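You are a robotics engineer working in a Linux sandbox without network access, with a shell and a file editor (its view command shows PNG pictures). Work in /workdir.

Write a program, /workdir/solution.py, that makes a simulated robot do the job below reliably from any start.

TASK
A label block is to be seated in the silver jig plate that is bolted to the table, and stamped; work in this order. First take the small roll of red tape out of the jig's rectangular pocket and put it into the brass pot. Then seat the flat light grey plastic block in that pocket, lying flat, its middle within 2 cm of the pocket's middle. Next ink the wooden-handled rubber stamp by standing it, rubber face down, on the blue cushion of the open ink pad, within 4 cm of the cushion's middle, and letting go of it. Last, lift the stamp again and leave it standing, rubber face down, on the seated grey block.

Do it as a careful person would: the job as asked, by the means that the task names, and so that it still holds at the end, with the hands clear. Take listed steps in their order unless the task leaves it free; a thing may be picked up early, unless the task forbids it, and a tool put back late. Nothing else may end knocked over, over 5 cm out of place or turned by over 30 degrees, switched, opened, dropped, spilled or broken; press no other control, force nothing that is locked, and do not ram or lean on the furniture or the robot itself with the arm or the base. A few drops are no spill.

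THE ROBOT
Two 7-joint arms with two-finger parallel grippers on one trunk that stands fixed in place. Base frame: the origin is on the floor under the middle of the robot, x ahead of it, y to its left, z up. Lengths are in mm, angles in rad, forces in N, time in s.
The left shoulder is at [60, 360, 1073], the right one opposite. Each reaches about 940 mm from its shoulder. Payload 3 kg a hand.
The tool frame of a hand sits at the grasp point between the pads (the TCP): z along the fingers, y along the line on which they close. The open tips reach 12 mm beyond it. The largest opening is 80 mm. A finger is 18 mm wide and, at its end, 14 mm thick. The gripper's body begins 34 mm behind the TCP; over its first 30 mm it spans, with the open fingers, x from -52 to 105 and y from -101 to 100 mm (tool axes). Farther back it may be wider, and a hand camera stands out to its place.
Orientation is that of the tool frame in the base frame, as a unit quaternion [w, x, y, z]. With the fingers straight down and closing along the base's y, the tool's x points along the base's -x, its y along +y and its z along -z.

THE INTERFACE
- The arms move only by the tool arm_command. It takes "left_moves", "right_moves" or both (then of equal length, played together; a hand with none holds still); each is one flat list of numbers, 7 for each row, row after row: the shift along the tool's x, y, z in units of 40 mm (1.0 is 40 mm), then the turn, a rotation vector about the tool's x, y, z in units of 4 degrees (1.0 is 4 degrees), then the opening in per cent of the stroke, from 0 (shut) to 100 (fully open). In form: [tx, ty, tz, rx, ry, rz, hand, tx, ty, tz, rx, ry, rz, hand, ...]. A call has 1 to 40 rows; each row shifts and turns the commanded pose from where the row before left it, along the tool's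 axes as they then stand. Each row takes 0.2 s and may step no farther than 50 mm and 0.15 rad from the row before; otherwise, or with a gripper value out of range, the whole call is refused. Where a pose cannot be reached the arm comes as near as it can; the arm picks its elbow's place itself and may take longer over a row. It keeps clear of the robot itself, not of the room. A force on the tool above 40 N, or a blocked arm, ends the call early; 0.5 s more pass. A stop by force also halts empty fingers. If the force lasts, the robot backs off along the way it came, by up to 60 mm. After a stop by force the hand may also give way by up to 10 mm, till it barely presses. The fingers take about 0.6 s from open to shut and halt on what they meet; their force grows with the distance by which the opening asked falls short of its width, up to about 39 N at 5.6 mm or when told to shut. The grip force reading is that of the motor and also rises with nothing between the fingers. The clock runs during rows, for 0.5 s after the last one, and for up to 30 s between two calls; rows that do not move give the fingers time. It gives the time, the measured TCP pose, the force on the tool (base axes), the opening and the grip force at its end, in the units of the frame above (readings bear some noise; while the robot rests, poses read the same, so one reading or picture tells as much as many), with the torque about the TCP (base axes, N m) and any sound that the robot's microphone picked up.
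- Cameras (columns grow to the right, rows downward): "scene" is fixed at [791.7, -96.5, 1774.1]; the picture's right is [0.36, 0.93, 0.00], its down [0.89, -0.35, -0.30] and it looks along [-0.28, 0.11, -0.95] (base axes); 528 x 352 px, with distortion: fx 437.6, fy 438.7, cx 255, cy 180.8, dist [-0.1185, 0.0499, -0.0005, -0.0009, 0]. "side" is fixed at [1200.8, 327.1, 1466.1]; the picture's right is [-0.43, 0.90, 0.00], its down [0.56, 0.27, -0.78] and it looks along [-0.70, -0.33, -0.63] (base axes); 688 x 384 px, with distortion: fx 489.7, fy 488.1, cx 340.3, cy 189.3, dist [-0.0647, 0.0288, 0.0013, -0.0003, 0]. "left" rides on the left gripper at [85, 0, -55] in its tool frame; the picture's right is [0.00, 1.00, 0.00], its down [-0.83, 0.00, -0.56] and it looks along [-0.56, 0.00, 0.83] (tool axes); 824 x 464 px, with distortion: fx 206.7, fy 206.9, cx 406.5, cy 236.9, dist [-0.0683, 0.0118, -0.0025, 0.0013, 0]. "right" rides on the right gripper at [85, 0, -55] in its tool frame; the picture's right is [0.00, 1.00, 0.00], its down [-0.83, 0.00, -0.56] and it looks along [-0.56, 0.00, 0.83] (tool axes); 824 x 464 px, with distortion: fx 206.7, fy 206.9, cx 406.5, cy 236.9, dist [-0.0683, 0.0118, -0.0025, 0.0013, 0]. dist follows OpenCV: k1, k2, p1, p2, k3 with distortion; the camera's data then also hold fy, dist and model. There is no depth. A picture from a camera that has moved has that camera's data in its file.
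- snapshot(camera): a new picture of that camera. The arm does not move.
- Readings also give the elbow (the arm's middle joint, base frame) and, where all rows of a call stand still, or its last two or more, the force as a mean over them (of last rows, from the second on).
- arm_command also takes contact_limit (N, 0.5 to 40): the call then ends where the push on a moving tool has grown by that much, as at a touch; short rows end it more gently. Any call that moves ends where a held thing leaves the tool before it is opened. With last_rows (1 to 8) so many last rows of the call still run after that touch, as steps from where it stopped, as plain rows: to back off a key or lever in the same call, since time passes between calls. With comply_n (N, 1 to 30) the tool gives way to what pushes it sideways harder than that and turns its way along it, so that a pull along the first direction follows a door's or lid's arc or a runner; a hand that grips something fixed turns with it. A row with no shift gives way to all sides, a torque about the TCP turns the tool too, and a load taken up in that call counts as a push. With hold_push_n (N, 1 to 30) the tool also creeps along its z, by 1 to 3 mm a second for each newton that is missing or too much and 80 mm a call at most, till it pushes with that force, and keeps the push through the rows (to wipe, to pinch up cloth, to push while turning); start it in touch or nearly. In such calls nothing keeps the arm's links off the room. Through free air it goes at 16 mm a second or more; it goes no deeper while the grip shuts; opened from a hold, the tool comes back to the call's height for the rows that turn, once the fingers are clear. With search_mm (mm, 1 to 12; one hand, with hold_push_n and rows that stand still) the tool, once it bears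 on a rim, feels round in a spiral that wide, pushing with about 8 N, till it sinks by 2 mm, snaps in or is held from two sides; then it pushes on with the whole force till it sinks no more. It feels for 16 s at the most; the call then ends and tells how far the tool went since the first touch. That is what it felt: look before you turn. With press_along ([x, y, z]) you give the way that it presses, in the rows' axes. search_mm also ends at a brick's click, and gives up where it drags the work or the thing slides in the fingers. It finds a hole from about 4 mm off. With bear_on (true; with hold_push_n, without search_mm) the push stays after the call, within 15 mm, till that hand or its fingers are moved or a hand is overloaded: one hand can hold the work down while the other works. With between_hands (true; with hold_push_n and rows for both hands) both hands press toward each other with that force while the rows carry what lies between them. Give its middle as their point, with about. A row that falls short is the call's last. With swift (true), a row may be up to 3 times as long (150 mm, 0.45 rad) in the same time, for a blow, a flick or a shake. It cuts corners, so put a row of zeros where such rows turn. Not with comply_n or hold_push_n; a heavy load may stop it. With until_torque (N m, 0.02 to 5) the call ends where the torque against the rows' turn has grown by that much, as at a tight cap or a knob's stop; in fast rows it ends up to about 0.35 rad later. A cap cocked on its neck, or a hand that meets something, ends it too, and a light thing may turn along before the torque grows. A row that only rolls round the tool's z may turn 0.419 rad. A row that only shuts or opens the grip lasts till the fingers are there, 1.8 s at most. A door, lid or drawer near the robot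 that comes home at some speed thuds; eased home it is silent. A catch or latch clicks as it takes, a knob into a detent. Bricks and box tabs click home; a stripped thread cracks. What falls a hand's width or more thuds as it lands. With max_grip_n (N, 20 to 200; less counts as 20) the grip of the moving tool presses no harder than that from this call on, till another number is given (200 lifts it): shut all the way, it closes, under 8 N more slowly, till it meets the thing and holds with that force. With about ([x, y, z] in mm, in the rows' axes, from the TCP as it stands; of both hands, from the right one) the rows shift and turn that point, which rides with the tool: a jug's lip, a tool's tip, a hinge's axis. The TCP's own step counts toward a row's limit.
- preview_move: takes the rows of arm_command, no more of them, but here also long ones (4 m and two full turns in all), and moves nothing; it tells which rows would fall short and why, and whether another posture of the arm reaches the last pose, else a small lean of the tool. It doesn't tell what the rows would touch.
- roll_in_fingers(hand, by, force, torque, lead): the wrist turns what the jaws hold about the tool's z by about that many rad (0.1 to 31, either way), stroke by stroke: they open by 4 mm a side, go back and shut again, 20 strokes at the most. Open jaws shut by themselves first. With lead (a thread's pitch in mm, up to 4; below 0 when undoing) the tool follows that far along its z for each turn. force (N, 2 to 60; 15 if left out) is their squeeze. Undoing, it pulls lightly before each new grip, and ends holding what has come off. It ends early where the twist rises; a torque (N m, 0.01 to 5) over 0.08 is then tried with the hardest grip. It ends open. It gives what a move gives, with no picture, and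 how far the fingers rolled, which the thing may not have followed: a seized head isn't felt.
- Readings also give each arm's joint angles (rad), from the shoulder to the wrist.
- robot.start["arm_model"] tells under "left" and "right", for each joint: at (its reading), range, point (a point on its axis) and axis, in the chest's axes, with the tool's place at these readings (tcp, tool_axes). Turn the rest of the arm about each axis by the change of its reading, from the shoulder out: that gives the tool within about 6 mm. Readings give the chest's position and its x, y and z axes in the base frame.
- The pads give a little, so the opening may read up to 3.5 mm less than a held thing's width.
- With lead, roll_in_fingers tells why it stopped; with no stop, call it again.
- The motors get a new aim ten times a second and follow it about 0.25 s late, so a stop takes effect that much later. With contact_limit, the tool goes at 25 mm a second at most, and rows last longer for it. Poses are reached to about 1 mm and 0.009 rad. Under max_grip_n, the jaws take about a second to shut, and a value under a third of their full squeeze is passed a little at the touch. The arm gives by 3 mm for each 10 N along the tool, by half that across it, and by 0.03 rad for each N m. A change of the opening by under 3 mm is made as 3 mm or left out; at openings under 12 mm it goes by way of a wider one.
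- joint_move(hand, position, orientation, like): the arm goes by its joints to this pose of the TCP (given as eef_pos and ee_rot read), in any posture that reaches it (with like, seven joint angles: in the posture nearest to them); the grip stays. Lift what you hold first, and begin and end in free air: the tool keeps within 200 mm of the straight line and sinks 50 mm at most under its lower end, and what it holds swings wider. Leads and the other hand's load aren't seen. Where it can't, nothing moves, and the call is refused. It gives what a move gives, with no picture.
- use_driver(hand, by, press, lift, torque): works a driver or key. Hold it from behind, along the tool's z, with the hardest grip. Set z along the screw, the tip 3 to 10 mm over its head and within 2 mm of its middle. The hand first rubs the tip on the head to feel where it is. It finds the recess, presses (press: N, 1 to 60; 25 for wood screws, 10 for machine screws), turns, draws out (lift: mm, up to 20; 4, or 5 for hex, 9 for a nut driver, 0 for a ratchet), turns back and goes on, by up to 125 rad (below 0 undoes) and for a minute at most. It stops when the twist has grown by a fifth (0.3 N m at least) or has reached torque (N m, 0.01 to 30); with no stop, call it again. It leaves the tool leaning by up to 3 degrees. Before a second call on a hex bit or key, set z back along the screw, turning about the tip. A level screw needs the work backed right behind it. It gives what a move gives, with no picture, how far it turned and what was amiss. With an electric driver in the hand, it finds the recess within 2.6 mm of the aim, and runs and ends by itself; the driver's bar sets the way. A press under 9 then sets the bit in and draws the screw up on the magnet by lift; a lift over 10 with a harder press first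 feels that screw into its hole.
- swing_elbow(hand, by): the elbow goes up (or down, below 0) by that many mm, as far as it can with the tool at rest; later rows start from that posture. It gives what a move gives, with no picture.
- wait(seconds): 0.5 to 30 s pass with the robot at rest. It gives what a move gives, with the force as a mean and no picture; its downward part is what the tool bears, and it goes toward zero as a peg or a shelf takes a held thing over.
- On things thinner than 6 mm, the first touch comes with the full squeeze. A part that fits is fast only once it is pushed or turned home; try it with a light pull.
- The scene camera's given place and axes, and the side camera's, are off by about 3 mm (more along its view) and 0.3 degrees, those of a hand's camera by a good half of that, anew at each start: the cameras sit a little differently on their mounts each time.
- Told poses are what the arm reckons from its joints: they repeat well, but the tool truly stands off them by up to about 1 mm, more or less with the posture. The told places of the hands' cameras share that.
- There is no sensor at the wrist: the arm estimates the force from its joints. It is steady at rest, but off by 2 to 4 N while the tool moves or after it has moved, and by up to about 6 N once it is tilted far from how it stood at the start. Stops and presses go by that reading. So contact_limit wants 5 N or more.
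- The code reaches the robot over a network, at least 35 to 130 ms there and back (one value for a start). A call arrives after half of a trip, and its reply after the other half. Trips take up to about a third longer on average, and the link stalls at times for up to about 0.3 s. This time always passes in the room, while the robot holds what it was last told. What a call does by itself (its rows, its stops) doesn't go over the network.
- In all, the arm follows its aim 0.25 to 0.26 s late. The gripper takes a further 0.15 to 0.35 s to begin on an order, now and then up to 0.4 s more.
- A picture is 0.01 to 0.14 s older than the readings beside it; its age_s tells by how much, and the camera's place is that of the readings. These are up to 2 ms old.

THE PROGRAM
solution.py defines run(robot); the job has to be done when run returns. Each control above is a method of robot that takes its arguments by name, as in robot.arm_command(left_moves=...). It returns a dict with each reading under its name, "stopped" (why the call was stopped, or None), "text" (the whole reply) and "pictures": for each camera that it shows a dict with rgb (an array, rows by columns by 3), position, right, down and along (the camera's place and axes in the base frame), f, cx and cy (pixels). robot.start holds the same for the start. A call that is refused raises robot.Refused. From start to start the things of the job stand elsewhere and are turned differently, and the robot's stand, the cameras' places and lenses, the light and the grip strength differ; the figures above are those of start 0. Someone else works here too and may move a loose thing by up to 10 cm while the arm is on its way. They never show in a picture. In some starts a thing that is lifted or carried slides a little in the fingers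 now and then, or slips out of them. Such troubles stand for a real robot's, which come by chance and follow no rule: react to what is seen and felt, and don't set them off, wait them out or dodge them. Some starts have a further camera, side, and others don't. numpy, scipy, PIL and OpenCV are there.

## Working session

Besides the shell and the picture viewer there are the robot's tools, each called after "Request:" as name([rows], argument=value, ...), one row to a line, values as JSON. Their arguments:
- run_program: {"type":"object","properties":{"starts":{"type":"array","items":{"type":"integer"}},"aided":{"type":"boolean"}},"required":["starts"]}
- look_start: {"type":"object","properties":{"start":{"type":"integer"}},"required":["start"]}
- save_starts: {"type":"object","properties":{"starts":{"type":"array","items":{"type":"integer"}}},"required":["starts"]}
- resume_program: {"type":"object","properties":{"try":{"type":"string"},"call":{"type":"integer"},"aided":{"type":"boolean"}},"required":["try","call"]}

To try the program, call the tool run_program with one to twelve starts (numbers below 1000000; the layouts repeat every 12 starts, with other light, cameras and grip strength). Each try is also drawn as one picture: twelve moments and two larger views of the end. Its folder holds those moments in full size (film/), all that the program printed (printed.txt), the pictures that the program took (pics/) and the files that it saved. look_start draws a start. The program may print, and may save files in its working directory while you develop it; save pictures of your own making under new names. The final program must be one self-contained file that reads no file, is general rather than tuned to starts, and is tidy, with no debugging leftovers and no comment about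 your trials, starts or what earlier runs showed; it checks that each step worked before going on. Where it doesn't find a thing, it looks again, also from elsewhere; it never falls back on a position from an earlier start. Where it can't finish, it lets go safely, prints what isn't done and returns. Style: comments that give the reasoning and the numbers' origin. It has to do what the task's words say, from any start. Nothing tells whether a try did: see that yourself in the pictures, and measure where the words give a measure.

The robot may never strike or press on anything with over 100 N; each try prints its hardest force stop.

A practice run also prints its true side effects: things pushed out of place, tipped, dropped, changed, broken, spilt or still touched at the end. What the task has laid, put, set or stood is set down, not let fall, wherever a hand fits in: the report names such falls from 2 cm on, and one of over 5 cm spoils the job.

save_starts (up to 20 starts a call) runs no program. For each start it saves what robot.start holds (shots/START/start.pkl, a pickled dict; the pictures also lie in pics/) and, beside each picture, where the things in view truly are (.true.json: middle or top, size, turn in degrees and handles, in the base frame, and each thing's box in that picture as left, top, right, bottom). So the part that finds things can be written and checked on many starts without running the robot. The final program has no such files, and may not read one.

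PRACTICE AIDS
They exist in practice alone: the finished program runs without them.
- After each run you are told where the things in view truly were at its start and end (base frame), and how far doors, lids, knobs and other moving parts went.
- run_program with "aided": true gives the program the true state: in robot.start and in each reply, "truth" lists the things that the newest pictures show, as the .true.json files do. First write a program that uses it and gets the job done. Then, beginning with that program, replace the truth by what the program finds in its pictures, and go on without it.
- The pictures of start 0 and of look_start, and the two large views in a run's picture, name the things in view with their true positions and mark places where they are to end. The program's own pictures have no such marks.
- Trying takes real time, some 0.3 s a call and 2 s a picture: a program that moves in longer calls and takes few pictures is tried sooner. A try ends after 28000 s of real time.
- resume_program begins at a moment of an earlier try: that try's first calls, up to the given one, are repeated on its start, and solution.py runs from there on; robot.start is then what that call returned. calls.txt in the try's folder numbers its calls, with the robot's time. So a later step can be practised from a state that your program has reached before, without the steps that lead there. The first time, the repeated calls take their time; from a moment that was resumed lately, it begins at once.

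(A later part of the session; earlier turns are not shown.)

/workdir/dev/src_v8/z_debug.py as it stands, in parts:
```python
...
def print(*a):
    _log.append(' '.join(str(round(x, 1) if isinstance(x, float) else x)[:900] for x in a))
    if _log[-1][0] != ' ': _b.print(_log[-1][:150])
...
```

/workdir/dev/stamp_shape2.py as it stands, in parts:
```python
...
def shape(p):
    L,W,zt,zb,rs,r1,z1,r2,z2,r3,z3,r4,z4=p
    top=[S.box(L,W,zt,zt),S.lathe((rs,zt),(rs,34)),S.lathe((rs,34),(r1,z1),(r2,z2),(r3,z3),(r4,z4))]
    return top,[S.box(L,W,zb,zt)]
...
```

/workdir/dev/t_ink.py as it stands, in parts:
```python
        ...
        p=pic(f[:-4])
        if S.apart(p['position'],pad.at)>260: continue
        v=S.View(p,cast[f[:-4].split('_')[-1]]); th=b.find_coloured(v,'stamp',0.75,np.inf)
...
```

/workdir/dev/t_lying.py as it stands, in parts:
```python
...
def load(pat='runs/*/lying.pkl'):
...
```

View /tmp/m.png

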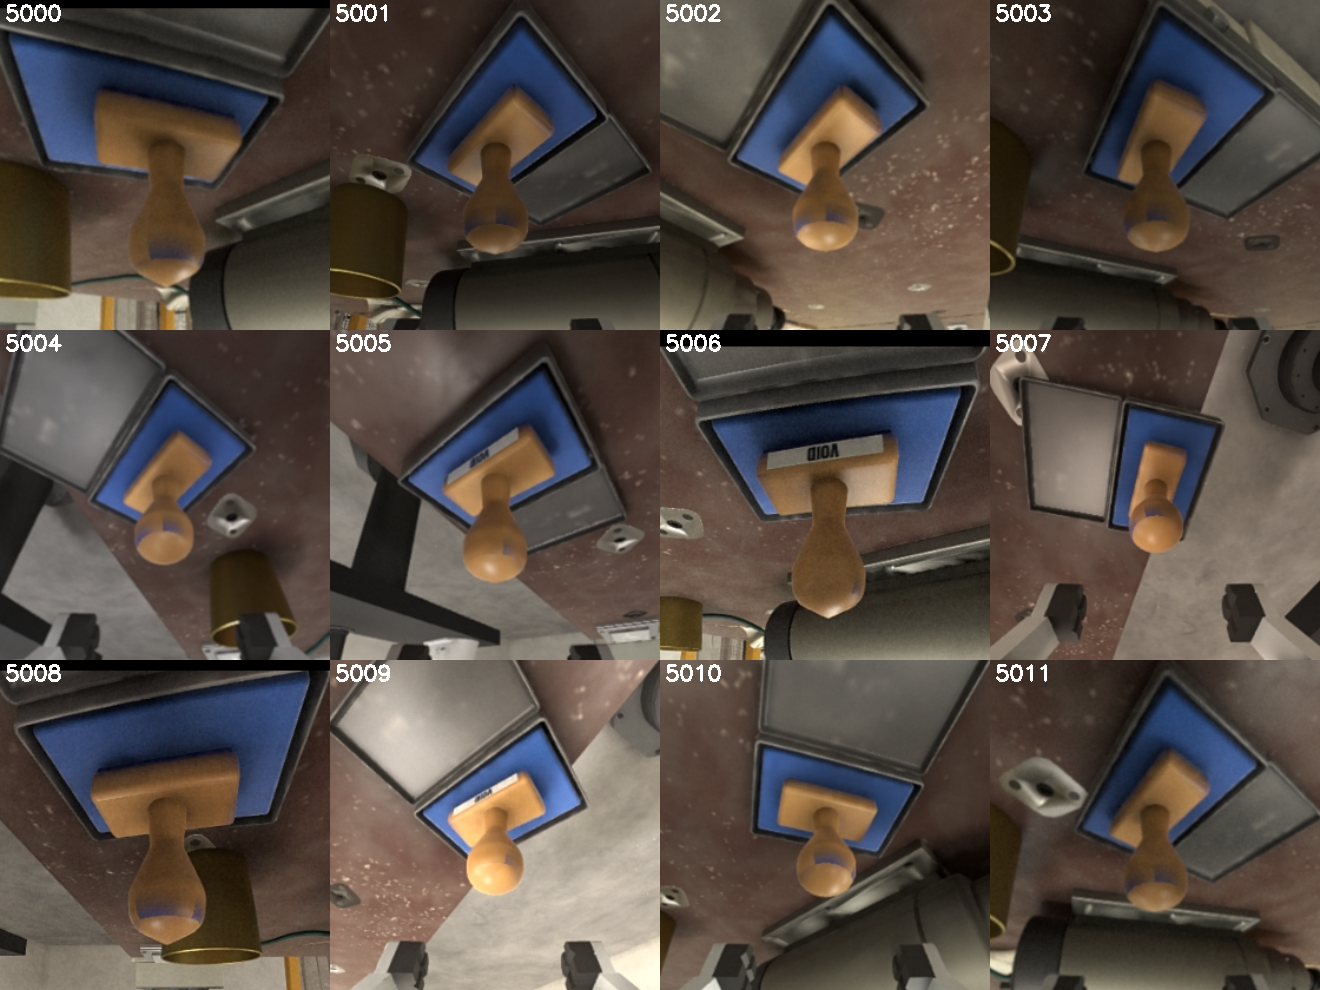

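View /workdir/runs/045_start5009/film.png

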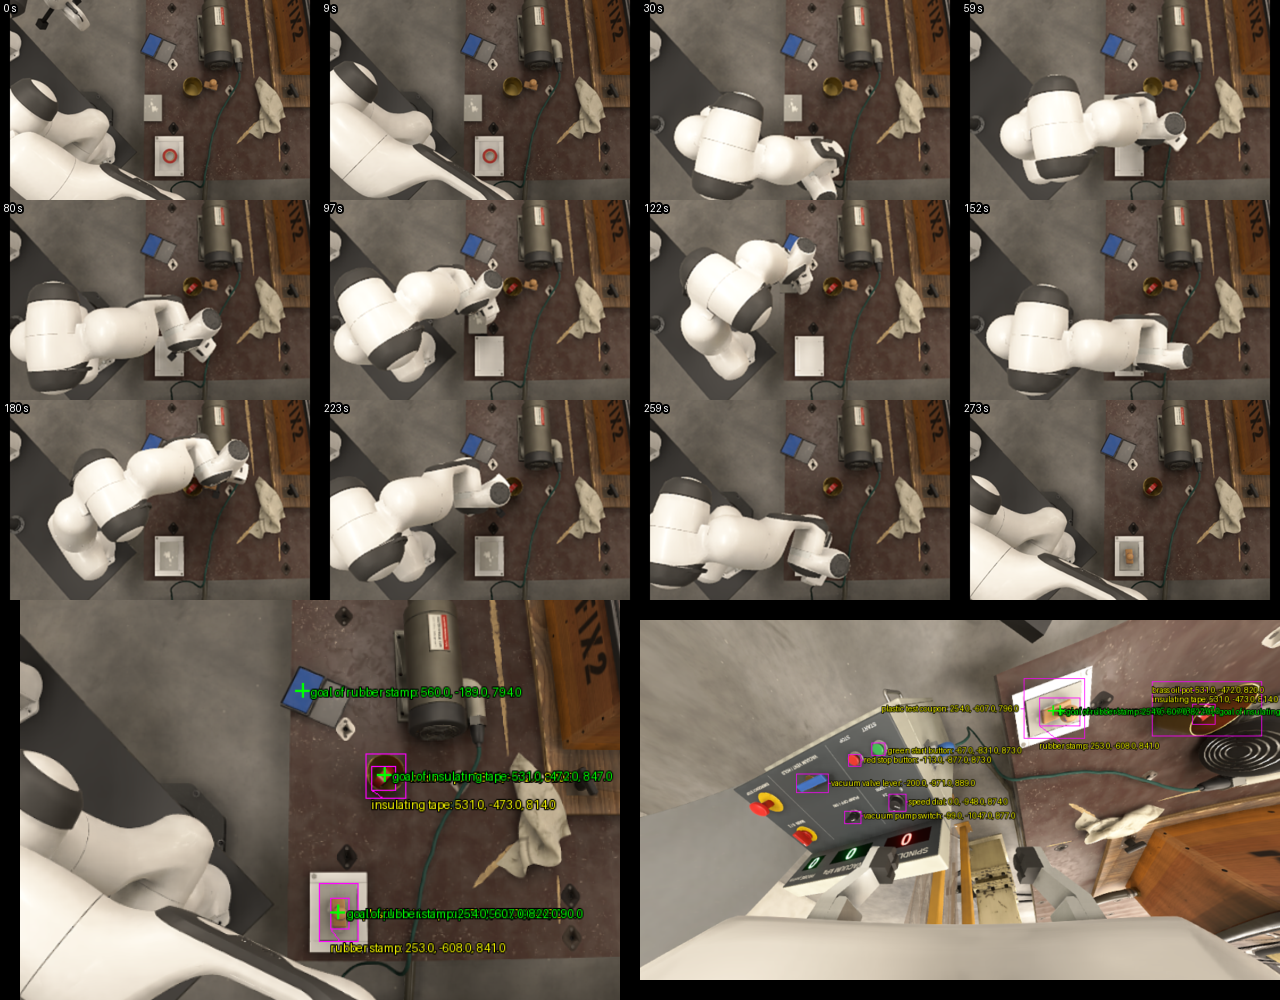

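Request:
run_program(starts=[6012,6113,6214,6315,6416,6517,6618,6719,6820,6921,7022,7123])

```text
start 6012: the program ran to its end; ended at 269 s after 149 calls; force stops 0; side effects: none; picture: runs/046_start6012/film.png
truly, at the start (base frame, mm): insulating tape middle [656.0, -194.0, 799.0], turned 28.0 degrees; brass oil pot middle [682.0, 135.0, 820.0], turned 138.0 degrees; plastic test coupon middle [630.0, -14.0, 786.0], turned -90.0 degrees; pocket of the coupon jig top [660.0, -200.0, 790.0], turned -90.0 degrees; rubber stamp middle [802.0, 83.0, 819.0], turned -7.0 degrees; ink pad top [635.0, 288.0, 794.0], turned 38.0 degrees; ink pad middle [612.0, 317.0, 788.0], turned 38.0 degrees; spindle tool middle [899.0, 373.0, 849.0], turned 43.0 degrees
truly, at the end (base frame, mm): insulating tape middle [679.0, 136.0, 814.0], turned 0.0 degrees; brass oil pot middle [682.0, 135.0, 820.0], turned 138.0 degrees; plastic test coupon middle [662.0, -200.0, 796.0], turned -90.0 degrees; pocket of the coupon jig top [660.0, -200.0, 790.0], turned -90.0 degrees; rubber stamp middle [657.0, -198.0, 841.0], turned 94.0 degrees; ink pad top [635.0, 288.0, 794.0], turned 38.0 degrees; red stop button middle [590.0, -650.0, 873.0], slid to -0.0 (shut 0.0, open 5.0); green start button middle [590.0, -585.0, 873.0], slid to -0.0 (shut 0.0, open 5.0); vacuum valve lever middle [595.0, -778.0, 889.0], turned to 0.0 degrees (shut 0.0, open 90.0)
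truly, parts that move: red stop button slides from 0 (shut) to 5 (open) mm: -0 at the start, -0 to -0 on the way, -0 at the end; green start button slides from 0 (shut) to 5 (open) mm: -0 at the start, -0 to -0 on the way, -0 at the end; vacuum valve lever turns from 0 (shut) to 90 (open) degrees: 0 at the start, 0 to 0 on the way, 0 at the end; speed dial turns from 0 (shut) to 270 (open) degrees: 90 at the start, 90 to 90 on the way, 90 at the end; spindle shaft turns from 0 (shut) to 360 (open) degrees: 0 at the start, 0 to 0 on the way, 0 at the end
A setback: the tape slipped out of the fingers.
All done.

start 6113: the program ran to its end; ended at 383 s after 204 calls; force stops 0; side effects: none; picture: runs/046_start6113/film.png
truly, at the start (base frame, mm): insulating tape middle [256.0, -609.0, 799.0], turned 52.0 degrees; brass oil pot middle [531.0, -472.0, 820.0], turned -46.0 degrees; plastic test coupon middle [353.0, -408.0, 786.0], turned -135.0 degrees; pocket of the coupon jig top [255.0, -608.0, 790.0], turned -135.0 degrees; rubber stamp middle [612.0, -522.0, 819.0], turned -61.0 degrees; ink pad top [560.0, -189.0, 794.0], turned -159.0 degrees; green start button middle [-67.0, -831.0, 873.0], slid to -0.0 (shut 0.0, open 5.0); speed dial middle [0.0, -948.0, 874.0], turned to 90.0 degrees (shut 0.0, open 270.0); red stop button middle [-113.0, -877.0, 873.0], slid to -0.0 (shut 0.0, open 5.0); ink pad middle [573.0, -223.0, 788.0], turned -159.0 degrees; vacuum pump switch middle [-99.0, -1047.0, 877.0], turned to 0.0 degrees (shut 0.0, open 90.0); vacuum valve lever middle [-200.0, -971.0, 889.0], turned to 0.0 degrees (shut 0.0, open 90.0)
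truly, at the end (base frame, mm): insulating tape middle [529.0, -472.0, 814.0], turned 0.0 degrees; brass oil pot middle [532.0, -471.0, 820.0], turned -47.0 degrees; plastic test coupon middle [253.0, -607.0, 796.0], turned 45.0 degrees; pocket of the coupon jig top [255.0, -608.0, 790.0], turned -135.0 degrees; rubber stamp middle [255.0, -609.0, 841.0], turned 44.0 degrees; ink pad top [560.0, -189.0, 794.0], turned -159.0 degrees; green start button middle [-67.0, -831.0, 873.0], slid to -0.0 (shut 0.0, open 5.0); speed dial middle [0.0, -948.0, 874.0], turned to 90.0 degrees (shut 0.0, open 270.0); red stop button middle [-113.0, -877.0, 873.0], slid to -0.0 (shut 0.0, open 5.0); vacuum pump switch middle [-99.0, -1047.0, 877.0], turned to 0.0 degrees (shut 0.0, open 90.0); vacuum valve lever middle [-200.0, -971.0, 889.0], turned to 0.0 degrees (shut 0.0, open 90.0)
truly, parts that move: green start button slides from 0 (shut) to 5 (open) mm: -0 at the start, -0 to -0 on the way, -0 at the end; speed dial turns from 0 (shut) to 270 (open) degrees: 90 at the start, 90 to 90 on the way, 90 at the end; red stop button slides from 0 (shut) to 5 (open) mm: -0 at the start, -0 to -0 on the way, -0 at the end; vacuum pump switch turns from 0 (shut) to 90 (open) degrees: 0 at the start, 0 to 0 on the way, 0 at the end; vacuum valve lever turns from 0 (shut) to 90 (open) degrees: 0 at the start, 0 to 0 on the way, 0 at the end; spindle shaft turns from 0 (shut) to 360 (open) degrees: 0 at the start, 0 to 0 on the way, 0 at the end
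A setback: the tape slipped out of the fingers.
A setback: the tape slipped out of the fingers.
A setback: the tape slipped out of the fingers.
All done.

start 6214: the program ran to its end; ended at 425 s after 244 calls; force stops 0; side effects: none; picture: runs/046_start6214/film.png
truly, at the start (base frame, mm): insulating tape middle [660.0, -231.0, 799.0], turned -90.0 degrees; brass oil pot middle [634.0, 80.0, 820.0], turned -131.0 degrees; plastic test coupon middle [612.0, -76.0, 786.0], turned -90.0 degrees; pocket of the coupon jig top [660.0, -250.0, 790.0], turned -90.0 degrees; rubber stamp middle [871.0, 18.0, 819.0], turned -155.0 degrees; ink pad top [661.0, 350.0, 794.0], turned -159.0 degrees; ink pad middle [674.0, 316.0, 788.0], turned -159.0 degrees; spindle tool middle [899.0, 323.0, 849.0], turned 43.0 degrees
truly, at the end (base frame, mm): insulating tape middle [633.0, 77.0, 814.0], turned -91.0 degrees; brass oil pot middle [634.0, 80.0, 820.0], turned -131.0 degrees; plastic test coupon middle [661.0, -250.0, 796.0], turned -90.0 degrees; pocket of the coupon jig top [660.0, -250.0, 790.0], turned -90.0 degrees; rubber stamp middle [659.0, -248.0, 841.0], turned -95.0 degrees; ink pad top [661.0, 350.0, 794.0], turned -159.0 degrees; green start button middle [590.0, -635.0, 873.0], slid to -0.0 (shut 0.0, open 5.0); red stop button middle [590.0, -700.0, 873.0], slid to -0.0 (shut 0.0, open 5.0); vacuum valve lever middle [595.0, -828.0, 889.0], turned to 0.0 degrees (shut 0.0, open 90.0)
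truly, parts that move: green start button slides from 0 (shut) to 5 (open) mm: -0 at the start, -0 to -0 on the way, -0 at the end; red stop button slides from 0 (shut) to 5 (open) mm: -0 at the start, -0 to -0 on the way, -0 at the end; vacuum valve lever turns from 0 (shut) to 90 (open) degrees: 0 at the start, 0 to 0 on the way, 0 at the end; speed dial turns from 0 (shut) to 270 (open) degrees: 90 at the start, 90 to 90 on the way, 90 at the end; spindle shaft turns from 0 (shut) to 360 (open) degrees: 0 at the start, 0 to 0 on the way, 0 at the end
A setback: the pot cannot be found.
A setback: the pot cannot be found.
All done.

start 6315: the program ran to its end; ended at 265 s after 150 calls; force stops 0; side effects: none; picture: runs/046_start6315/film.png
truly, at the start (base frame, mm): insulating tape middle [609.0, -232.0, 799.0], turned -128.0 degrees; brass oil pot middle [665.0, 80.0, 820.0], turned -81.0 degrees; plastic test coupon middle [575.0, -56.0, 786.0], turned -90.0 degrees; pocket of the coupon jig top [610.0, -250.0, 790.0], turned -90.0 degrees; rubber stamp middle [773.0, 39.0, 819.0], turned -109.0 degrees; ink pad top [517.0, 211.0, 794.0], turned -87.0 degrees; ink pad middle [553.0, 213.0, 788.0], turned -87.0 degrees
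truly, at the end (base frame, mm): insulating tape middle [668.0, 79.0, 815.0], turned -150.0 degrees; brass oil pot middle [666.0, 80.0, 820.0], turned -81.0 degrees; plastic test coupon middle [612.0, -249.0, 796.0], turned -90.0 degrees; pocket of the coupon jig top [610.0, -250.0, 790.0], turned -90.0 degrees; rubber stamp middle [612.0, -252.0, 841.0], turned -91.0 degrees; ink pad top [517.0, 211.0, 794.0], turned -87.0 degrees; green start button middle [540.0, -635.0, 873.0], slid to -0.0 (shut 0.0, open 5.0); red stop button middle [540.0, -700.0, 873.0], slid to -0.0 (shut 0.0, open 5.0); vacuum valve lever middle [545.0, -828.0, 889.0], turned to 0.0 degrees (shut 0.0, open 90.0); speed dial middle [670.0, -670.0, 874.0], turned to 90.0 degrees (shut 0.0, open 270.0)
truly, parts that move: green start button slides from 0 (shut) to 5 (open) mm: -0 at the start, -0 to -0 on the way, -0 at the end; red stop button slides from 0 (shut) to 5 (open) mm: -0 at the start, -0 to -0 on the way, -0 at the end; vacuum valve lever turns from 0 (shut) to 90 (open) degrees: 0 at the start, 0 to 0 on the way, 0 at the end; speed dial turns from 0 (shut) to 270 (open) degrees: 90 at the start, 90 to 90 on the way, 90 at the end
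All done.

start 6416: the program ran to its end; ended at 245 s after 139 calls; force stops 0; side effects: none; picture: runs/046_start6416/film.png
truly, at the start (base frame, mm): insulating tape middle [648.0, -246.0, 799.0], turned 135.0 degrees; brass oil pot middle [670.0, 100.0, 820.0], turned -90.0 degrees; plastic test coupon middle [597.0, -47.0, 786.0], turned -90.0 degrees; pocket of the coupon jig top [660.0, -250.0, 790.0], turned -90.0 degrees; rubber stamp middle [854.0, 10.0, 819.0], turned 4.0 degrees; ink pad top [696.0, 220.0, 794.0], turned 30.0 degrees; ink pad middle [678.0, 251.0, 788.0], turned 30.0 degrees
truly, at the end (base frame, mm): insulating tape middle [668.0, 99.0, 815.0], turned 30.0 degrees; brass oil pot middle [670.0, 100.0, 820.0], turned -90.0 degrees; plastic test coupon middle [662.0, -250.0, 796.0], turned -90.0 degrees; pocket of the coupon jig top [660.0, -250.0, 790.0], turned -90.0 degrees; rubber stamp middle [662.0, -252.0, 841.0], turned 55.0 degrees; ink pad top [696.0, 220.0, 794.0], turned 30.0 degrees; green start button middle [590.0, -635.0, 873.0], slid to -0.0 (shut 0.0, open 5.0); red stop button middle [590.0, -700.0, 873.0], slid to -0.0 (shut 0.0, open 5.0); vacuum valve lever middle [595.0, -828.0, 889.0], turned to 0.0 degrees (shut 0.0, open 90.0)
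truly, parts that move: green start button slides from 0 (shut) to 5 (open) mm: -0 at the start, -0 to -0 on the way, -0 at the end; red stop button slides from 0 (shut) to 5 (open) mm: -0 at the start, -0 to -0 on the way, -0 at the end; vacuum valve lever turns from 0 (shut) to 90 (open) degrees: 0 at the start, 0 to 0 on the way, 0 at the end; speed dial turns from 0 (shut) to 270 (open) degrees: 90 at the start, 90 to 90 on the way, 90 at the end
All done.

start 6517: the program ran to its end; ended at 248 s after 141 calls; force stops 0; side effects: none; picture: runs/046_start6517/film.png
truly, at the start (base frame, mm): insulating tape middle [664.0, -252.0, 799.0], turned -23.0 degrees; brass oil pot middle [814.0, 12.0, 820.0], turned -179.0 degrees; plastic test coupon middle [586.0, 109.0, 786.0], turned -90.0 degrees; pocket of the coupon jig top [660.0, -250.0, 790.0], turned -90.0 degrees; rubber stamp middle [737.0, 157.0, 819.0], turned -64.0 degrees; ink pad top [620.0, 313.0, 794.0], turned -172.0 degrees; ink pad middle [625.0, 277.0, 788.0], turned -172.0 degrees
truly, at the end (base frame, mm): insulating tape middle [810.0, 8.0, 815.0], turned 29.0 degrees; brass oil pot middle [812.0, 9.0, 820.0], turned 180.0 degrees; plastic test coupon middle [662.0, -251.0, 796.0], turned -90.0 degrees; pocket of the coupon jig top [660.0, -250.0, 790.0], turned -90.0 degrees; rubber stamp middle [658.0, -251.0, 841.0], turned -91.0 degrees; ink pad top [620.0, 313.0, 794.0], turned -172.0 degrees; green start button middle [590.0, -635.0, 873.0], slid to -0.0 (shut 0.0, open 5.0); red stop button middle [590.0, -700.0, 873.0], slid to -0.0 (shut 0.0, open 5.0); vacuum valve lever middle [595.0, -828.0, 889.0], turned to 0.0 degrees (shut 0.0, open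 90.0)
truly, parts that move: green start button slides from 0 (shut) to 5 (open) mm: -0 at the start, -0 to -0 on the way, -0 at the end; red stop button slides from 0 (shut) to 5 (open) mm: -0 at the start, -0 to -0 on the way, -0 at the end; vacuum valve lever turns from 0 (shut) to 90 (open) degrees: 0 at the start, 0 to 0 on the way, 0 at the end; speed dial turns from 0 (shut) to 270 (open) degrees: 90 at the start, 90 to 90 on the way, 90 at the end
All done.

start 6618: the program ran to its end; ended at 332 s after 189 calls; force stops 0; side effects: oil pot was pushed out of place; picture: runs/046_start6618/film.png
truly, at the start (base frame, mm): insulating tape middle [611.0, -208.0, 799.0], turned 176.0 degrees; brass oil pot middle [626.0, 147.0, 820.0], turned -98.0 degrees; plastic test coupon middle [567.0, -52.0, 786.0], turned -90.0 degrees; pocket of the coupon jig top [610.0, -200.0, 790.0], turned -90.0 degrees; rubber stamp middle [829.0, 102.0, 819.0], turned 112.0 degrees; ink pad top [671.0, 446.0, 794.0], turned 30.0 degrees; spindle tool middle [849.0, 373.0, 849.0], turned 43.0 degrees; ink pad middle [653.0, 477.0, 788.0], turned 30.0 degrees; green start button middle [540.0, -585.0, 873.0], slid to -0.0 (shut 0.0, open 5.0)
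truly, at the end (base frame, mm): insulating tape middle [640.0, 107.0, 814.0], turned -51.0 degrees; brass oil pot middle [641.0, 107.0, 820.0], turned -59.0 degrees; plastic test coupon middle [612.0, -201.0, 796.0], turned -90.0 degrees; pocket of the coupon jig top [610.0, -200.0, 790.0], turned -90.0 degrees; rubber stamp middle [606.0, -198.0, 841.0], turned 67.0 degrees; ink pad top [672.0, 446.0, 794.0], turned 30.0 degrees; red stop button middle [540.0, -650.0, 873.0], slid to -0.0 (shut 0.0, open 5.0); green start button middle [540.0, -585.0, 873.0], slid to -0.0 (shut 0.0, open 5.0); vacuum valve lever middle [545.0, -778.0, 889.0], turned to 0.0 degrees (shut 0.0, open 90.0); speed dial middle [670.0, -620.0, 874.0], turned to 90.0 degrees (shut 0.0, open 270.0); vacuum pump switch middle [670.0, -760.0, 877.0], turned to 0.0 degrees (shut 0.0, open 90.0)
truly, parts that move: green start button slides from 0 (shut) to 5 (open) mm: -0 at the start, -0 to -0 on the way, -0 at the end; red stop button slides from 0 (shut) to 5 (open) mm: -0 at the start, -0 to -0 on the way, -0 at the end; vacuum valve lever turns from 0 (shut) to 90 (open) degrees: 0 at the start, 0 to 0 on the way, 0 at the end; speed dial turns from 0 (shut) to 270 (open) degrees: 90 at the start, 90 to 90 on the way, 90 at the end; vacuum pump switch turns from 0 (shut) to 90 (open) degrees: 0 at the start, 0 to 0 on the way, 0 at the end; spindle shaft turns from 0 (shut) to 360 (open) degrees: 0 at the start, 0 to 0 on the way, 0 at the end
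A setback: the tape slipped out of the fingers.
All done.

start 6719: the program ran to its end; ended at 252 s after 144 calls; force stops 0; side effects: none; picture: runs/046_start6719/film.png
truly, at the start (base frame, mm): insulating tape middle [717.0, -239.0, 799.0], turned -150.0 degrees; brass oil pot middle [729.0, 170.0, 820.0], turned -166.0 degrees; plastic test coupon middle [647.0, -63.0, 786.0], turned -90.0 degrees; pocket of the coupon jig top [710.0, -250.0, 790.0], turned -90.0 degrees; rubber stamp middle [873.0, -9.0, 819.0], turned -127.0 degrees; ink pad top [648.0, 276.0, 794.0], turned 0.0 degrees; ink pad middle [648.0, 312.0, 788.0], turned 0.0 degrees
truly, at the end (base frame, mm): insulating tape middle [730.0, 168.0, 815.0], turned 90.0 degrees; brass oil pot middle [729.0, 170.0, 820.0], turned -166.0 degrees; plastic test coupon middle [712.0, -250.0, 796.0], turned -90.0 degrees; pocket of the coupon jig top [710.0, -250.0, 790.0], turned -90.0 degrees; rubber stamp middle [708.0, -247.0, 841.0], turned 102.0 degrees; ink pad top [648.0, 276.0, 794.0], turned 0.0 degrees; green start button middle [640.0, -635.0, 873.0], slid to -0.0 (shut 0.0, open 5.0); red stop button middle [640.0, -700.0, 873.0], slid to -0.0 (shut 0.0, open 5.0); vacuum valve lever middle [645.0, -828.0, 889.0], turned to 0.0 degrees (shut 0.0, open 90.0)
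truly, parts that move: green start button slides from 0 (shut) to 5 (open) mm: -0 at the start, -0 to -0 on the way, -0 at the end; red stop button slides from 0 (shut) to 5 (open) mm: -0 at the start, -0 to -0 on the way, -0 at the end; vacuum valve lever turns from 0 (shut) to 90 (open) degrees: 0 at the start, 0 to 0 on the way, 0 at the end; speed dial turns from 0 (shut) to 270 (open) degrees: 90 at the start, 90 to 90 on the way, 90 at the end; spindle shaft turns from 0 (shut) to 360 (open) degrees: 0 at the start, 0 to 0 on the way, 0 at the end
All done.

start 6820: the program ran to its end; ended at 260 s after 145 calls; force stops 0; side effects: none; picture: runs/046_start6820/film.png
truly, at the start (base frame, mm): insulating tape middle [702.0, -226.0, 799.0], turned 136.0 degrees; brass oil pot middle [745.0, 197.0, 820.0], turned 11.0 degrees; plastic test coupon middle [668.0, 33.0, 786.0], turned -90.0 degrees; pocket of the coupon jig top [710.0, -200.0, 790.0], turned -90.0 degrees; rubber stamp middle [887.0, -9.0, 819.0], turned 52.0 degrees; ink pad top [712.0, 307.0, 794.0], turned 9.0 degrees; ink pad middle [706.0, 343.0, 788.0], turned 9.0 degrees
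truly, at the end (base frame, mm): insulating tape middle [747.0, 198.0, 814.0], turned -15.0 degrees; brass oil pot middle [745.0, 197.0, 820.0], turned 10.0 degrees; plastic test coupon middle [712.0, -199.0, 796.0], turned -90.0 degrees; pocket of the coupon jig top [710.0, -200.0, 790.0], turned -90.0 degrees; rubber stamp middle [712.0, -206.0, 841.0], turned 90.0 degrees; ink pad top [712.0, 307.0, 794.0], turned 9.0 degrees; red stop button middle [640.0, -650.0, 873.0], slid to -0.0 (shut 0.0, open 5.0); green start button middle [640.0, -585.0, 873.0], slid to -0.0 (shut 0.0, open 5.0); vacuum valve lever middle [645.0, -778.0, 889.0], turned to 0.0 degrees (shut 0.0, open 90.0)
truly, parts that move: red stop button slides from 0 (shut) to 5 (open) mm: -0 at the start, -0 to -0 on the way, -0 at the end; green start button slides from 0 (shut) to 5 (open) mm: -0 at the start, -0 to -0 on the way, -0 at the end; vacuum valve lever turns from 0 (shut) to 90 (open) degrees: 0 at the start, 0 to 0 on the way, 0 at the end; speed dial turns from 0 (shut) to 270 (open) degrees: 90 at the start, 90 to 90 on the way, 90 at the end; spindle shaft turns from 0 (shut) to 360 (open) degrees: 0 at the start, 0 to 0 on the way, 0 at the end
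All done.

start 6921: the program ran to its end; ended at 287 s after 154 calls; force stops 0; side effects: none; picture: runs/046_start6921/film.png
truly, at the start (base frame, mm): insulating tape middle [670.0, -281.0, 799.0], turned -109.0 degrees; brass oil pot middle [715.0, 131.0, 820.0], turned -9.0 degrees; plastic test coupon middle [597.0, 117.0, 786.0], turned -90.0 degrees; pocket of the coupon jig top [660.0, -250.0, 790.0], turned -90.0 degrees; rubber stamp middle [742.0, -82.0, 819.0], turned 130.0 degrees; ink pad top [662.0, 274.0, 794.0], turned -57.0 degrees; ink pad middle [692.0, 294.0, 788.0], turned -57.0 degrees
truly, at the end (base frame, mm): insulating tape middle [716.0, 131.0, 814.0], turned 30.0 degrees; brass oil pot middle [715.0, 131.0, 820.0], turned -9.0 degrees; plastic test coupon middle [662.0, -250.0, 796.0], turned -90.0 degrees; pocket of the coupon jig top [660.0, -250.0, 790.0], turned -90.0 degrees; rubber stamp middle [660.0, -251.0, 841.0], turned 89.0 degrees; ink pad top [662.0, 274.0, 794.0], turned -57.0 degrees; green start button middle [590.0, -635.0, 873.0], slid to -0.0 (shut 0.0, open 5.0); red stop button middle [590.0, -700.0, 873.0], slid to -0.0 (shut 0.0, open 5.0); vacuum valve lever middle [595.0, -828.0, 889.0], turned to 0.0 degrees (shut 0.0, open 90.0)
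truly, parts that move: green start button slides from 0 (shut) to 5 (open) mm: -0 at the start, -0 to -0 on the way, -0 at the end; red stop button slides from 0 (shut) to 5 (open) mm: -0 at the start, -0 to -0 on the way, -0 at the end; vacuum valve lever turns from 0 (shut) to 90 (open) degrees: 0 at the start, 0 to 0 on the way, 0 at the end; speed dial turns from 0 (shut) to 270 (open) degrees: 90 at the start, 90 to 90 on the way, 90 at the end; spindle shaft turns from 0 (shut) to 360 (open) degrees: 0 at the start, 0 to 0 on the way, 0 at the end
All done.

start 7022: the program ran to its end; ended at 254 s after 142 calls; force stops 0; side effects: none; picture: runs/046_start7022/film.png
truly, at the start (base frame, mm): insulating tape middle [667.0, -285.0, 799.0], turned 95.0 degrees; brass oil pot middle [808.0, -105.0, 820.0], turned -163.0 degrees; plastic test coupon middle [619.0, 90.0, 786.0], turned -90.0 degrees; pocket of the coupon jig top [660.0, -300.0, 790.0], turned -90.0 degrees; rubber stamp middle [754.0, 98.0, 819.0], turned -101.0 degrees; ink pad top [687.0, 263.0, 794.0], turned 67.0 degrees; ink pad middle [653.0, 277.0, 788.0], turned 67.0 degrees; spindle tool middle [899.0, 273.0, 849.0], turned 43.0 degrees
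truly, at the end (base frame, mm): insulating tape middle [807.0, -106.0, 815.0], turned -180.0 degrees; brass oil pot middle [807.0, -105.0, 820.0], turned -163.0 degrees; plastic test coupon middle [662.0, -300.0, 796.0], turned -90.0 degrees; pocket of the coupon jig top [660.0, -300.0, 790.0], turned -90.0 degrees; rubber stamp middle [659.0, -299.0, 841.0], turned -102.0 degrees; ink pad top [687.0, 263.0, 794.0], turned 67.0 degrees; green start button middle [590.0, -685.0, 873.0], slid to -0.0 (shut 0.0, open 5.0); red stop button middle [590.0, -750.0, 873.0], slid to -0.0 (shut 0.0, open 5.0); vacuum valve lever middle [595.0, -878.0, 889.0], turned to 0.0 degrees (shut 0.0, open 90.0)
truly, parts that move: green start button slides from 0 (shut) to 5 (open) mm: -0 at the start, -0 to -0 on the way, -0 at the end; red stop button slides from 0 (shut) to 5 (open) mm: -0 at the start, -0 to -0 on the way, -0 at the end; vacuum valve lever turns from 0 (shut) to 90 (open) degrees: 0 at the start, 0 to 0 on the way, 0 at the end; speed dial turns from 0 (shut) to 270 (open) degrees: 90 at the start, 90 to 90 on the way, 90 at the end; spindle shaft turns from 0 (shut) to 360 (open) degrees: 0 at the start, 0 to 0 on the way, 0 at the end
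All done.

start 7123: the program ran to its end; ended at 262 s after 144 calls; force stops 0; side effects: none; picture: runs/046_start7123/film.png
truly, at the start (base frame, mm): insulating tape middle [708.0, -319.0, 799.0], turned 152.0 degrees; brass oil pot middle [778.0, 60.0, 820.0], turned 51.0 degrees; plastic test coupon middle [639.0, -114.0, 786.0], turned -90.0 degrees; pocket of the coupon jig top [710.0, -300.0, 790.0], turned -90.0 degrees; rubber stamp middle [737.0, -61.0, 819.0], turned -109.0 degrees; ink pad top [709.0, 192.0, 794.0], turned -20.0 degrees; ink pad middle [721.0, 226.0, 788.0], turned -20.0 degrees
truly, at the end (base frame, mm): insulating tape middle [777.0, 57.0, 814.0], turned -120.0 degrees; brass oil pot middle [778.0, 60.0, 820.0], turned 51.0 degrees; plastic test coupon middle [712.0, -302.0, 796.0], turned -90.0 degrees; pocket of the coupon jig top [710.0, -300.0, 790.0], turned -90.0 degrees; rubber stamp middle [710.0, -300.0, 841.0], turned 85.0 degrees; ink pad top [709.0, 192.0, 794.0], turned -20.0 degrees; green start button middle [640.0, -685.0, 873.0], slid to -0.0 (shut 0.0, open 5.0); red stop button middle [640.0, -750.0, 873.0], slid to -0.0 (shut 0.0, open 5.0)
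truly, parts that move: green start button slides from 0 (shut) to 5 (open) mm: -0 at the start, -0 to -0 on the way, -0 at the end; red stop button slides from 0 (shut) to 5 (open) mm: -0 at the start, -0 to -0 on the way, -0 at the end; speed dial turns from 0 (shut) to 270 (open) degrees: 90 at the start, 90 to 90 on the way, 90 at the end; spindle shaft turns from 0 (shut) to 360 (open) degrees: 0 at the start, 0 to 0 on the way, 0 at the end
All done.
```

```bash
cd /workdir; d=runs/046_start6618; sed -n 1,95p $d/calls.txt | awk '{printf "%s:%s:%s ", $1,$2,substr($4,1,4)}'; echo; python3 - <<'E'
import glob,json,cv2,numpy as np
d='/workdir/runs/046_start6618/pics/'
fs=sorted(glob.glob(d+'*.png')); fs=[f for f in fs if f.split('/')[-1][:3]>'014'][:20]
T=[]
for f in fs:
    j=json.load(open(f[:-4]+'.json')); im=cv2.imread(f); print(f.split('/')[-1],j['position'])
    im=cv2.resize(im[:,180:644] if im.shape[1]>700 else im[:,88:440],(300,300)); cv2.putText(im,f.split('/')[-1][:-4],(4,16),0,0.55,(255,255,255),2); T.append(im)
cv2.imwrite('/tmp/m.png',np.vstack([np.hstack(T[i:i+5]) for i in range(0,20,5)]))
E
```

```text
1:0.2:snap 2:1.1:arm_ 3:1.1:snap 4:1.3:prev 5:5.9:arm_ 6:6.7:arm_ 7:6.7:snap 8:6.9:prev 9:11.8:arm_ 10:11.9:snap 11:12.0:snap 12:12.1:snap 13:15.2:snap 14:21.8:arm_ 15:24.5:join 16:24.6:prev 17:27.5:arm_ 18:27.6:snap 19:34.5:arm_ 20:36.7:join 21:36.8:prev 22:39.8:arm_ 23:39.8:snap 24:43.7:arm_ 25:44.5:arm_ 26:49.0:arm_ 27:50.7:arm_ 28:51.7:arm_ 29:52.0:prev 30:57.0:arm_ 31:57.1:snap 32:58.8:arm_ 33:61.4:arm_ 34:62.7:arm_ 35:64.1:arm_ 36:64.1:snap 37:68.2:arm_ 38:70.4:join 39:70.5:prev 40:73.5:arm_ 41:73.6:snap 42:74.9:arm_ 43:76.1:arm_ 44:80.7:arm_ 45:82.5:arm_ 46:83.5:arm_ 47:83.7:prev 48:85.2:arm_ 49:86.0:arm_ 50:87.5:arm_ 51:88.9:arm_ 52:89.0:prev 53:95.6:arm_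 54:95.7:snap 55:99.8:prev 56:106.8:arm_ 57:106.8:snap 58:109.4:arm_ 59:110.1:arm_ 60:114.7:arm_ 61:116.4:arm_ 62:117.3:arm_ 63:117.6:prev 64:121.3:arm_ 65:121.4:snap 66:122.8:arm_ 67:125.0:arm_ 68:126.0:arm_ 69:127.4:arm_ 70:127.4:snap 71:131.2:arm_ 72:136.3:join 73:136.3:prev 74:137.7:arm_ 75:137.8:prev 76:142.8:arm_ 77:142.9:snap 78:144.1:arm_ 79:145.3:arm_ 80:149.9:arm_ 81:151.0:arm_ 82:152.0:arm_ 83:152.2:prev 84:154.9:arm_ 85:155.0:snap 86:156.3:arm_ 87:162.5:arm_ 88:163.7:arm_ 89:165.6:arm_ 90:165.7:snap 91:166.5:prev 92:170.7:arm_ 93:170.7:snap 94:172.4:prev 95:175.0:arm_ 
015_scene.png [303.3, 126.2, 1824.5]
022_left.png [525.7, -154.1, 876.7]
029_left.png [520.7, -156.4, 876.4]
039_left.png [716.5, 35.7, 939.7]
045_left.png [715.7, 35.7, 975.2]
052_left.png [657.4, 93.2, 951.6]
068_scene.png [303.3, 126.2, 1824.5]
072_right.png [762.6, -38.9, 866.6]
082_right.png [558.9, 276.6, 940.9]
087_right.png [558.0, 275.9, 980.3]
096_left.png [579.4, 357.1, 951.7]
105_left.png [630.0, 233.9, 988.5]
111_left.png [624.5, 234.3, 986.8]
114_left.png [613.1, -197.1, 970.4]
118_left.png [570.8, -49.7, 969.8]
121_left.png [648.9, -5.7, 918.9]
127_left.png [650.0, -7.9, 859.4]
133_left.png [529.7, -38.6, 970.8]
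163_right.png [536.4, -240.9, 929.5]
174_left.png [760.6, 33.2, 905.5]
```

View /tmp/m.png

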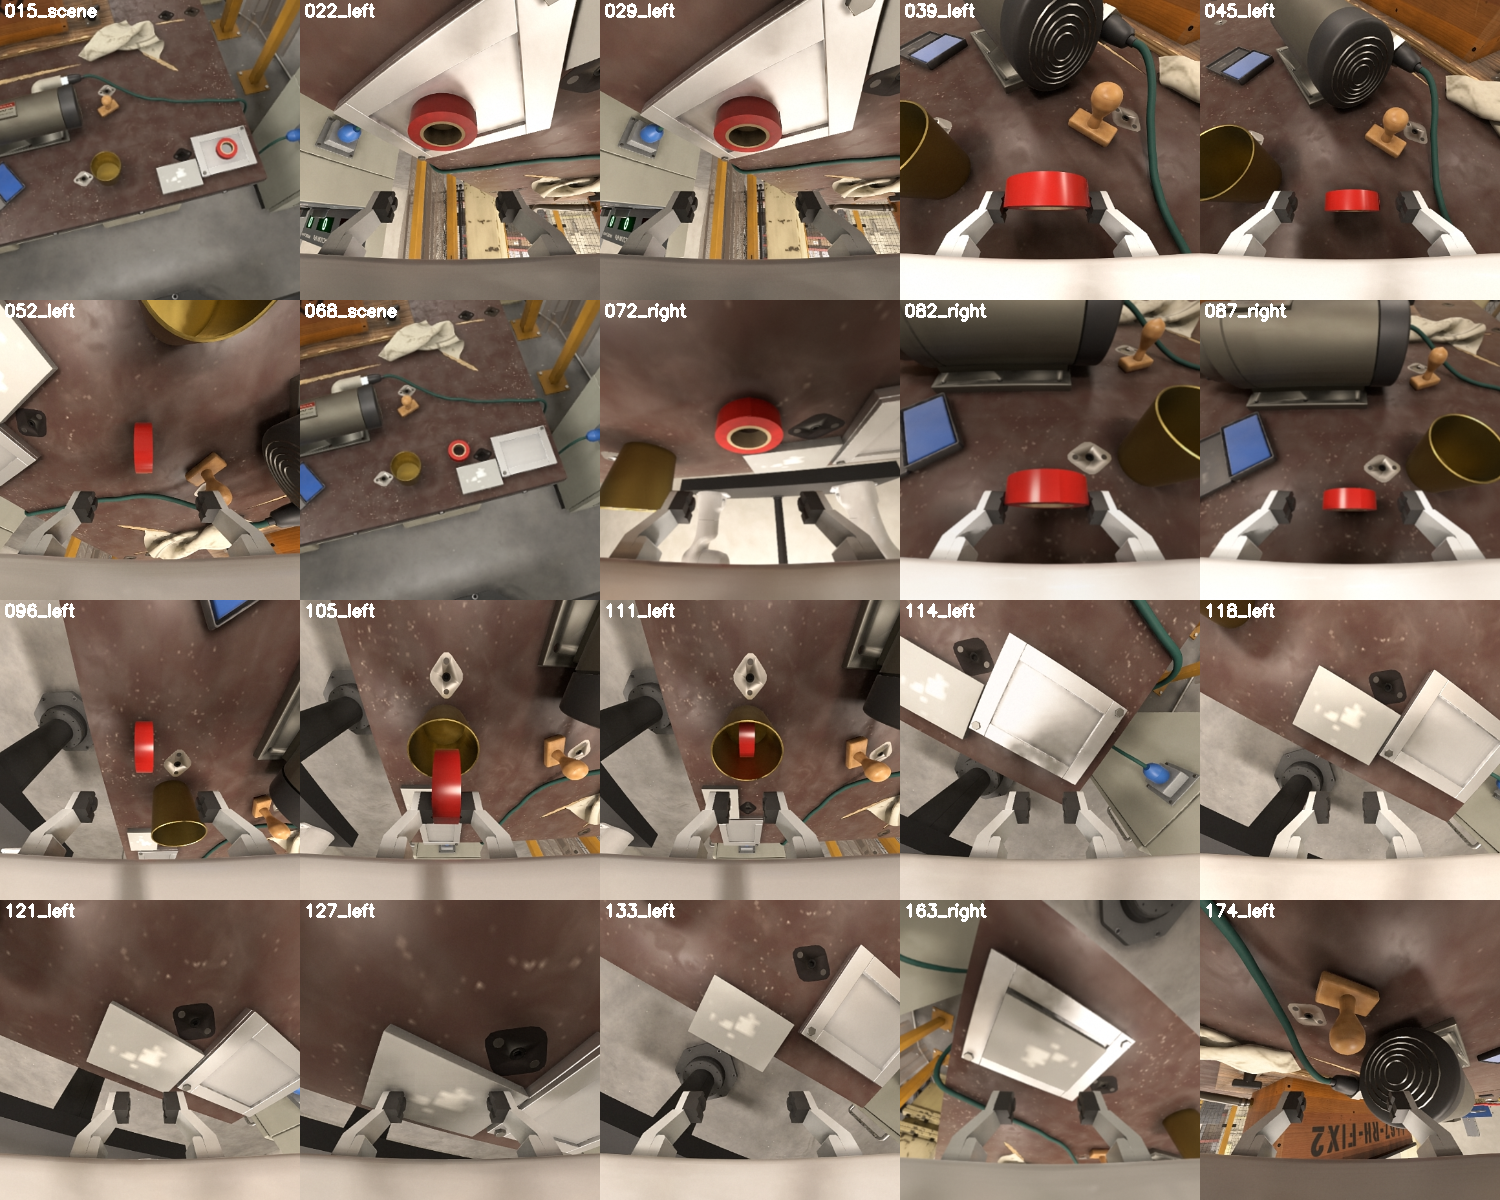

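```bash
cd /workdir; d=runs/046_start6618; sed -n '96,$p' $d/calls.txt | awk '{printf "%s:%s:%s ", $1,$2,substr($4,1,4)}'; echo; python3 - <<'E'
import glob,json,cv2,numpy as np
d='/workdir/runs/046_start6618/pics/'
fs=sorted(glob.glob(d+'*.png')); fs=[f for f in fs if f.split('/')[-1][:3]>'130'][:12]
T=[]
for f in fs:
    j=json.load(open(f[:-4]+'.json')); im=cv2.imread(f); print(f.split('/')[-1],j['position'],j['along'])
    im=cv2.resize(im,(500,282)); cv2.putText(im,f.split('/')[-1][:-4],(4,16),0,0.55,(255,255,255),2); T.append(im)
while len(T)%3: T.append(T[0]*0)
cv2.imwrite('/tmp/m.png',np.vstack([np.hstack(T[i:i+3]) for i in range(0,len(T),3)]))
E
```

```text
96:175.1:snap 97:177.7:prev 98:179.5:arm_ 99:179.5:snap 100:182.1:arm_ 101:183.3:arm_ 102:184.1:arm_ 103:187.2:arm_ 104:187.2:snap 105:190.5:arm_ 106:191.4:arm_ 107:191.6:prev 108:193.4:arm_ 109:193.4:snap 110:196.4:arm_ 111:196.5:prev 112:203.9:arm_ 113:205.4:arm_ 114:208.7:join 115:208.8:prev 116:211.7:arm_ 117:211.8:prev 118:213.2:arm_ 119:216.5:arm_ 120:219.5:arm_ 121:220.7:arm_ 122:222.0:arm_ 123:222.2:prev 124:224.8:arm_ 125:227.4:arm_ 126:228.8:arm_ 127:229.8:arm_ 128:231.8:arm_ 129:233.3:arm_ 130:234.5:arm_ 131:236.1:arm_ 132:237.4:arm_ 133:237.6:prev 134:241.0:arm_ 135:241.1:snap 136:242.6:arm_ 137:243.7:arm_ 138:244.5:arm_ 139:247.4:arm_ 140:248.4:arm_ 141:248.7:prev 142:254.5:arm_ 143:254.6:prev 144:261.8:arm_ 145:261.9:snap 146:263.4:arm_ 147:264.5:arm_ 148:269.3:arm_ 149:271.1:arm_ 150:272.1:arm_ 151:272.3:prev 152:277.0:arm_ 153:277.1:snap 154:278.2:arm_ 155:281.0:arm_ 156:282.1:arm_ 157:283.5:arm_ 158:283.6:snap 159:285.3:prev 160:287.1:arm_ 161:287.1:snap 162:289.1:arm_ 163:289.8:arm_ 164:294.5:arm_ 165:296.6:arm_ 166:297.5:arm_ 167:297.8:prev 168:304.3:arm_ 169:304.4:snap 170:305.5:arm_ 171:307.0:arm_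 172:307.8:arm_ 173:308.0:prev 174:310.3:arm_ 175:310.4:snap 176:310.8:prev 177:312.1:arm_ 178:312.2:snap 179:313.3:arm_ 180:316.5:arm_ 181:317.8:arm_ 182:319.2:arm_ 183:319.3:snap 184:320.4:arm_ 185:322.0:arm_ 186:323.2:arm_ 187:323.3:prev 188:331.5:arm_ 189:331.6:snap 
133_left.png [529.7, -38.6, 970.8] [-0.2409, -0.1478, -0.9592]
163_right.png [536.4, -240.9, 929.5] [0.4783, 0.2813, -0.8319]
174_left.png [760.6, 33.2, 905.5] [0.638, 0.6335, -0.4377]
183_left.png [589.0, 505.3, 885.0] [0.7395, -0.512, -0.437]
189_left.png [586.2, 510.8, 917.8] [0.7247, -0.5348, -0.4345]
192_left.png [598.5, 519.6, 946.3] [0.5301, -0.5366, -0.6565]
201_left.png [515.3, -223.2, 916.8] [0.7328, 0.1968, -0.6514]
207_left.png [515.8, -174.0, 917.4] [0.7344, -0.195, -0.65]
210_left.png [508.3, -171.2, 941.8] [0.7397, -0.196, -0.6439]
215_left.png [508.4, -171.3, 971.7] [0.7394, -0.1968, -0.6438]
222_scene.png [303.3, 126.2, 1824.5] [0.3254, -0.0812, -0.9421]
```

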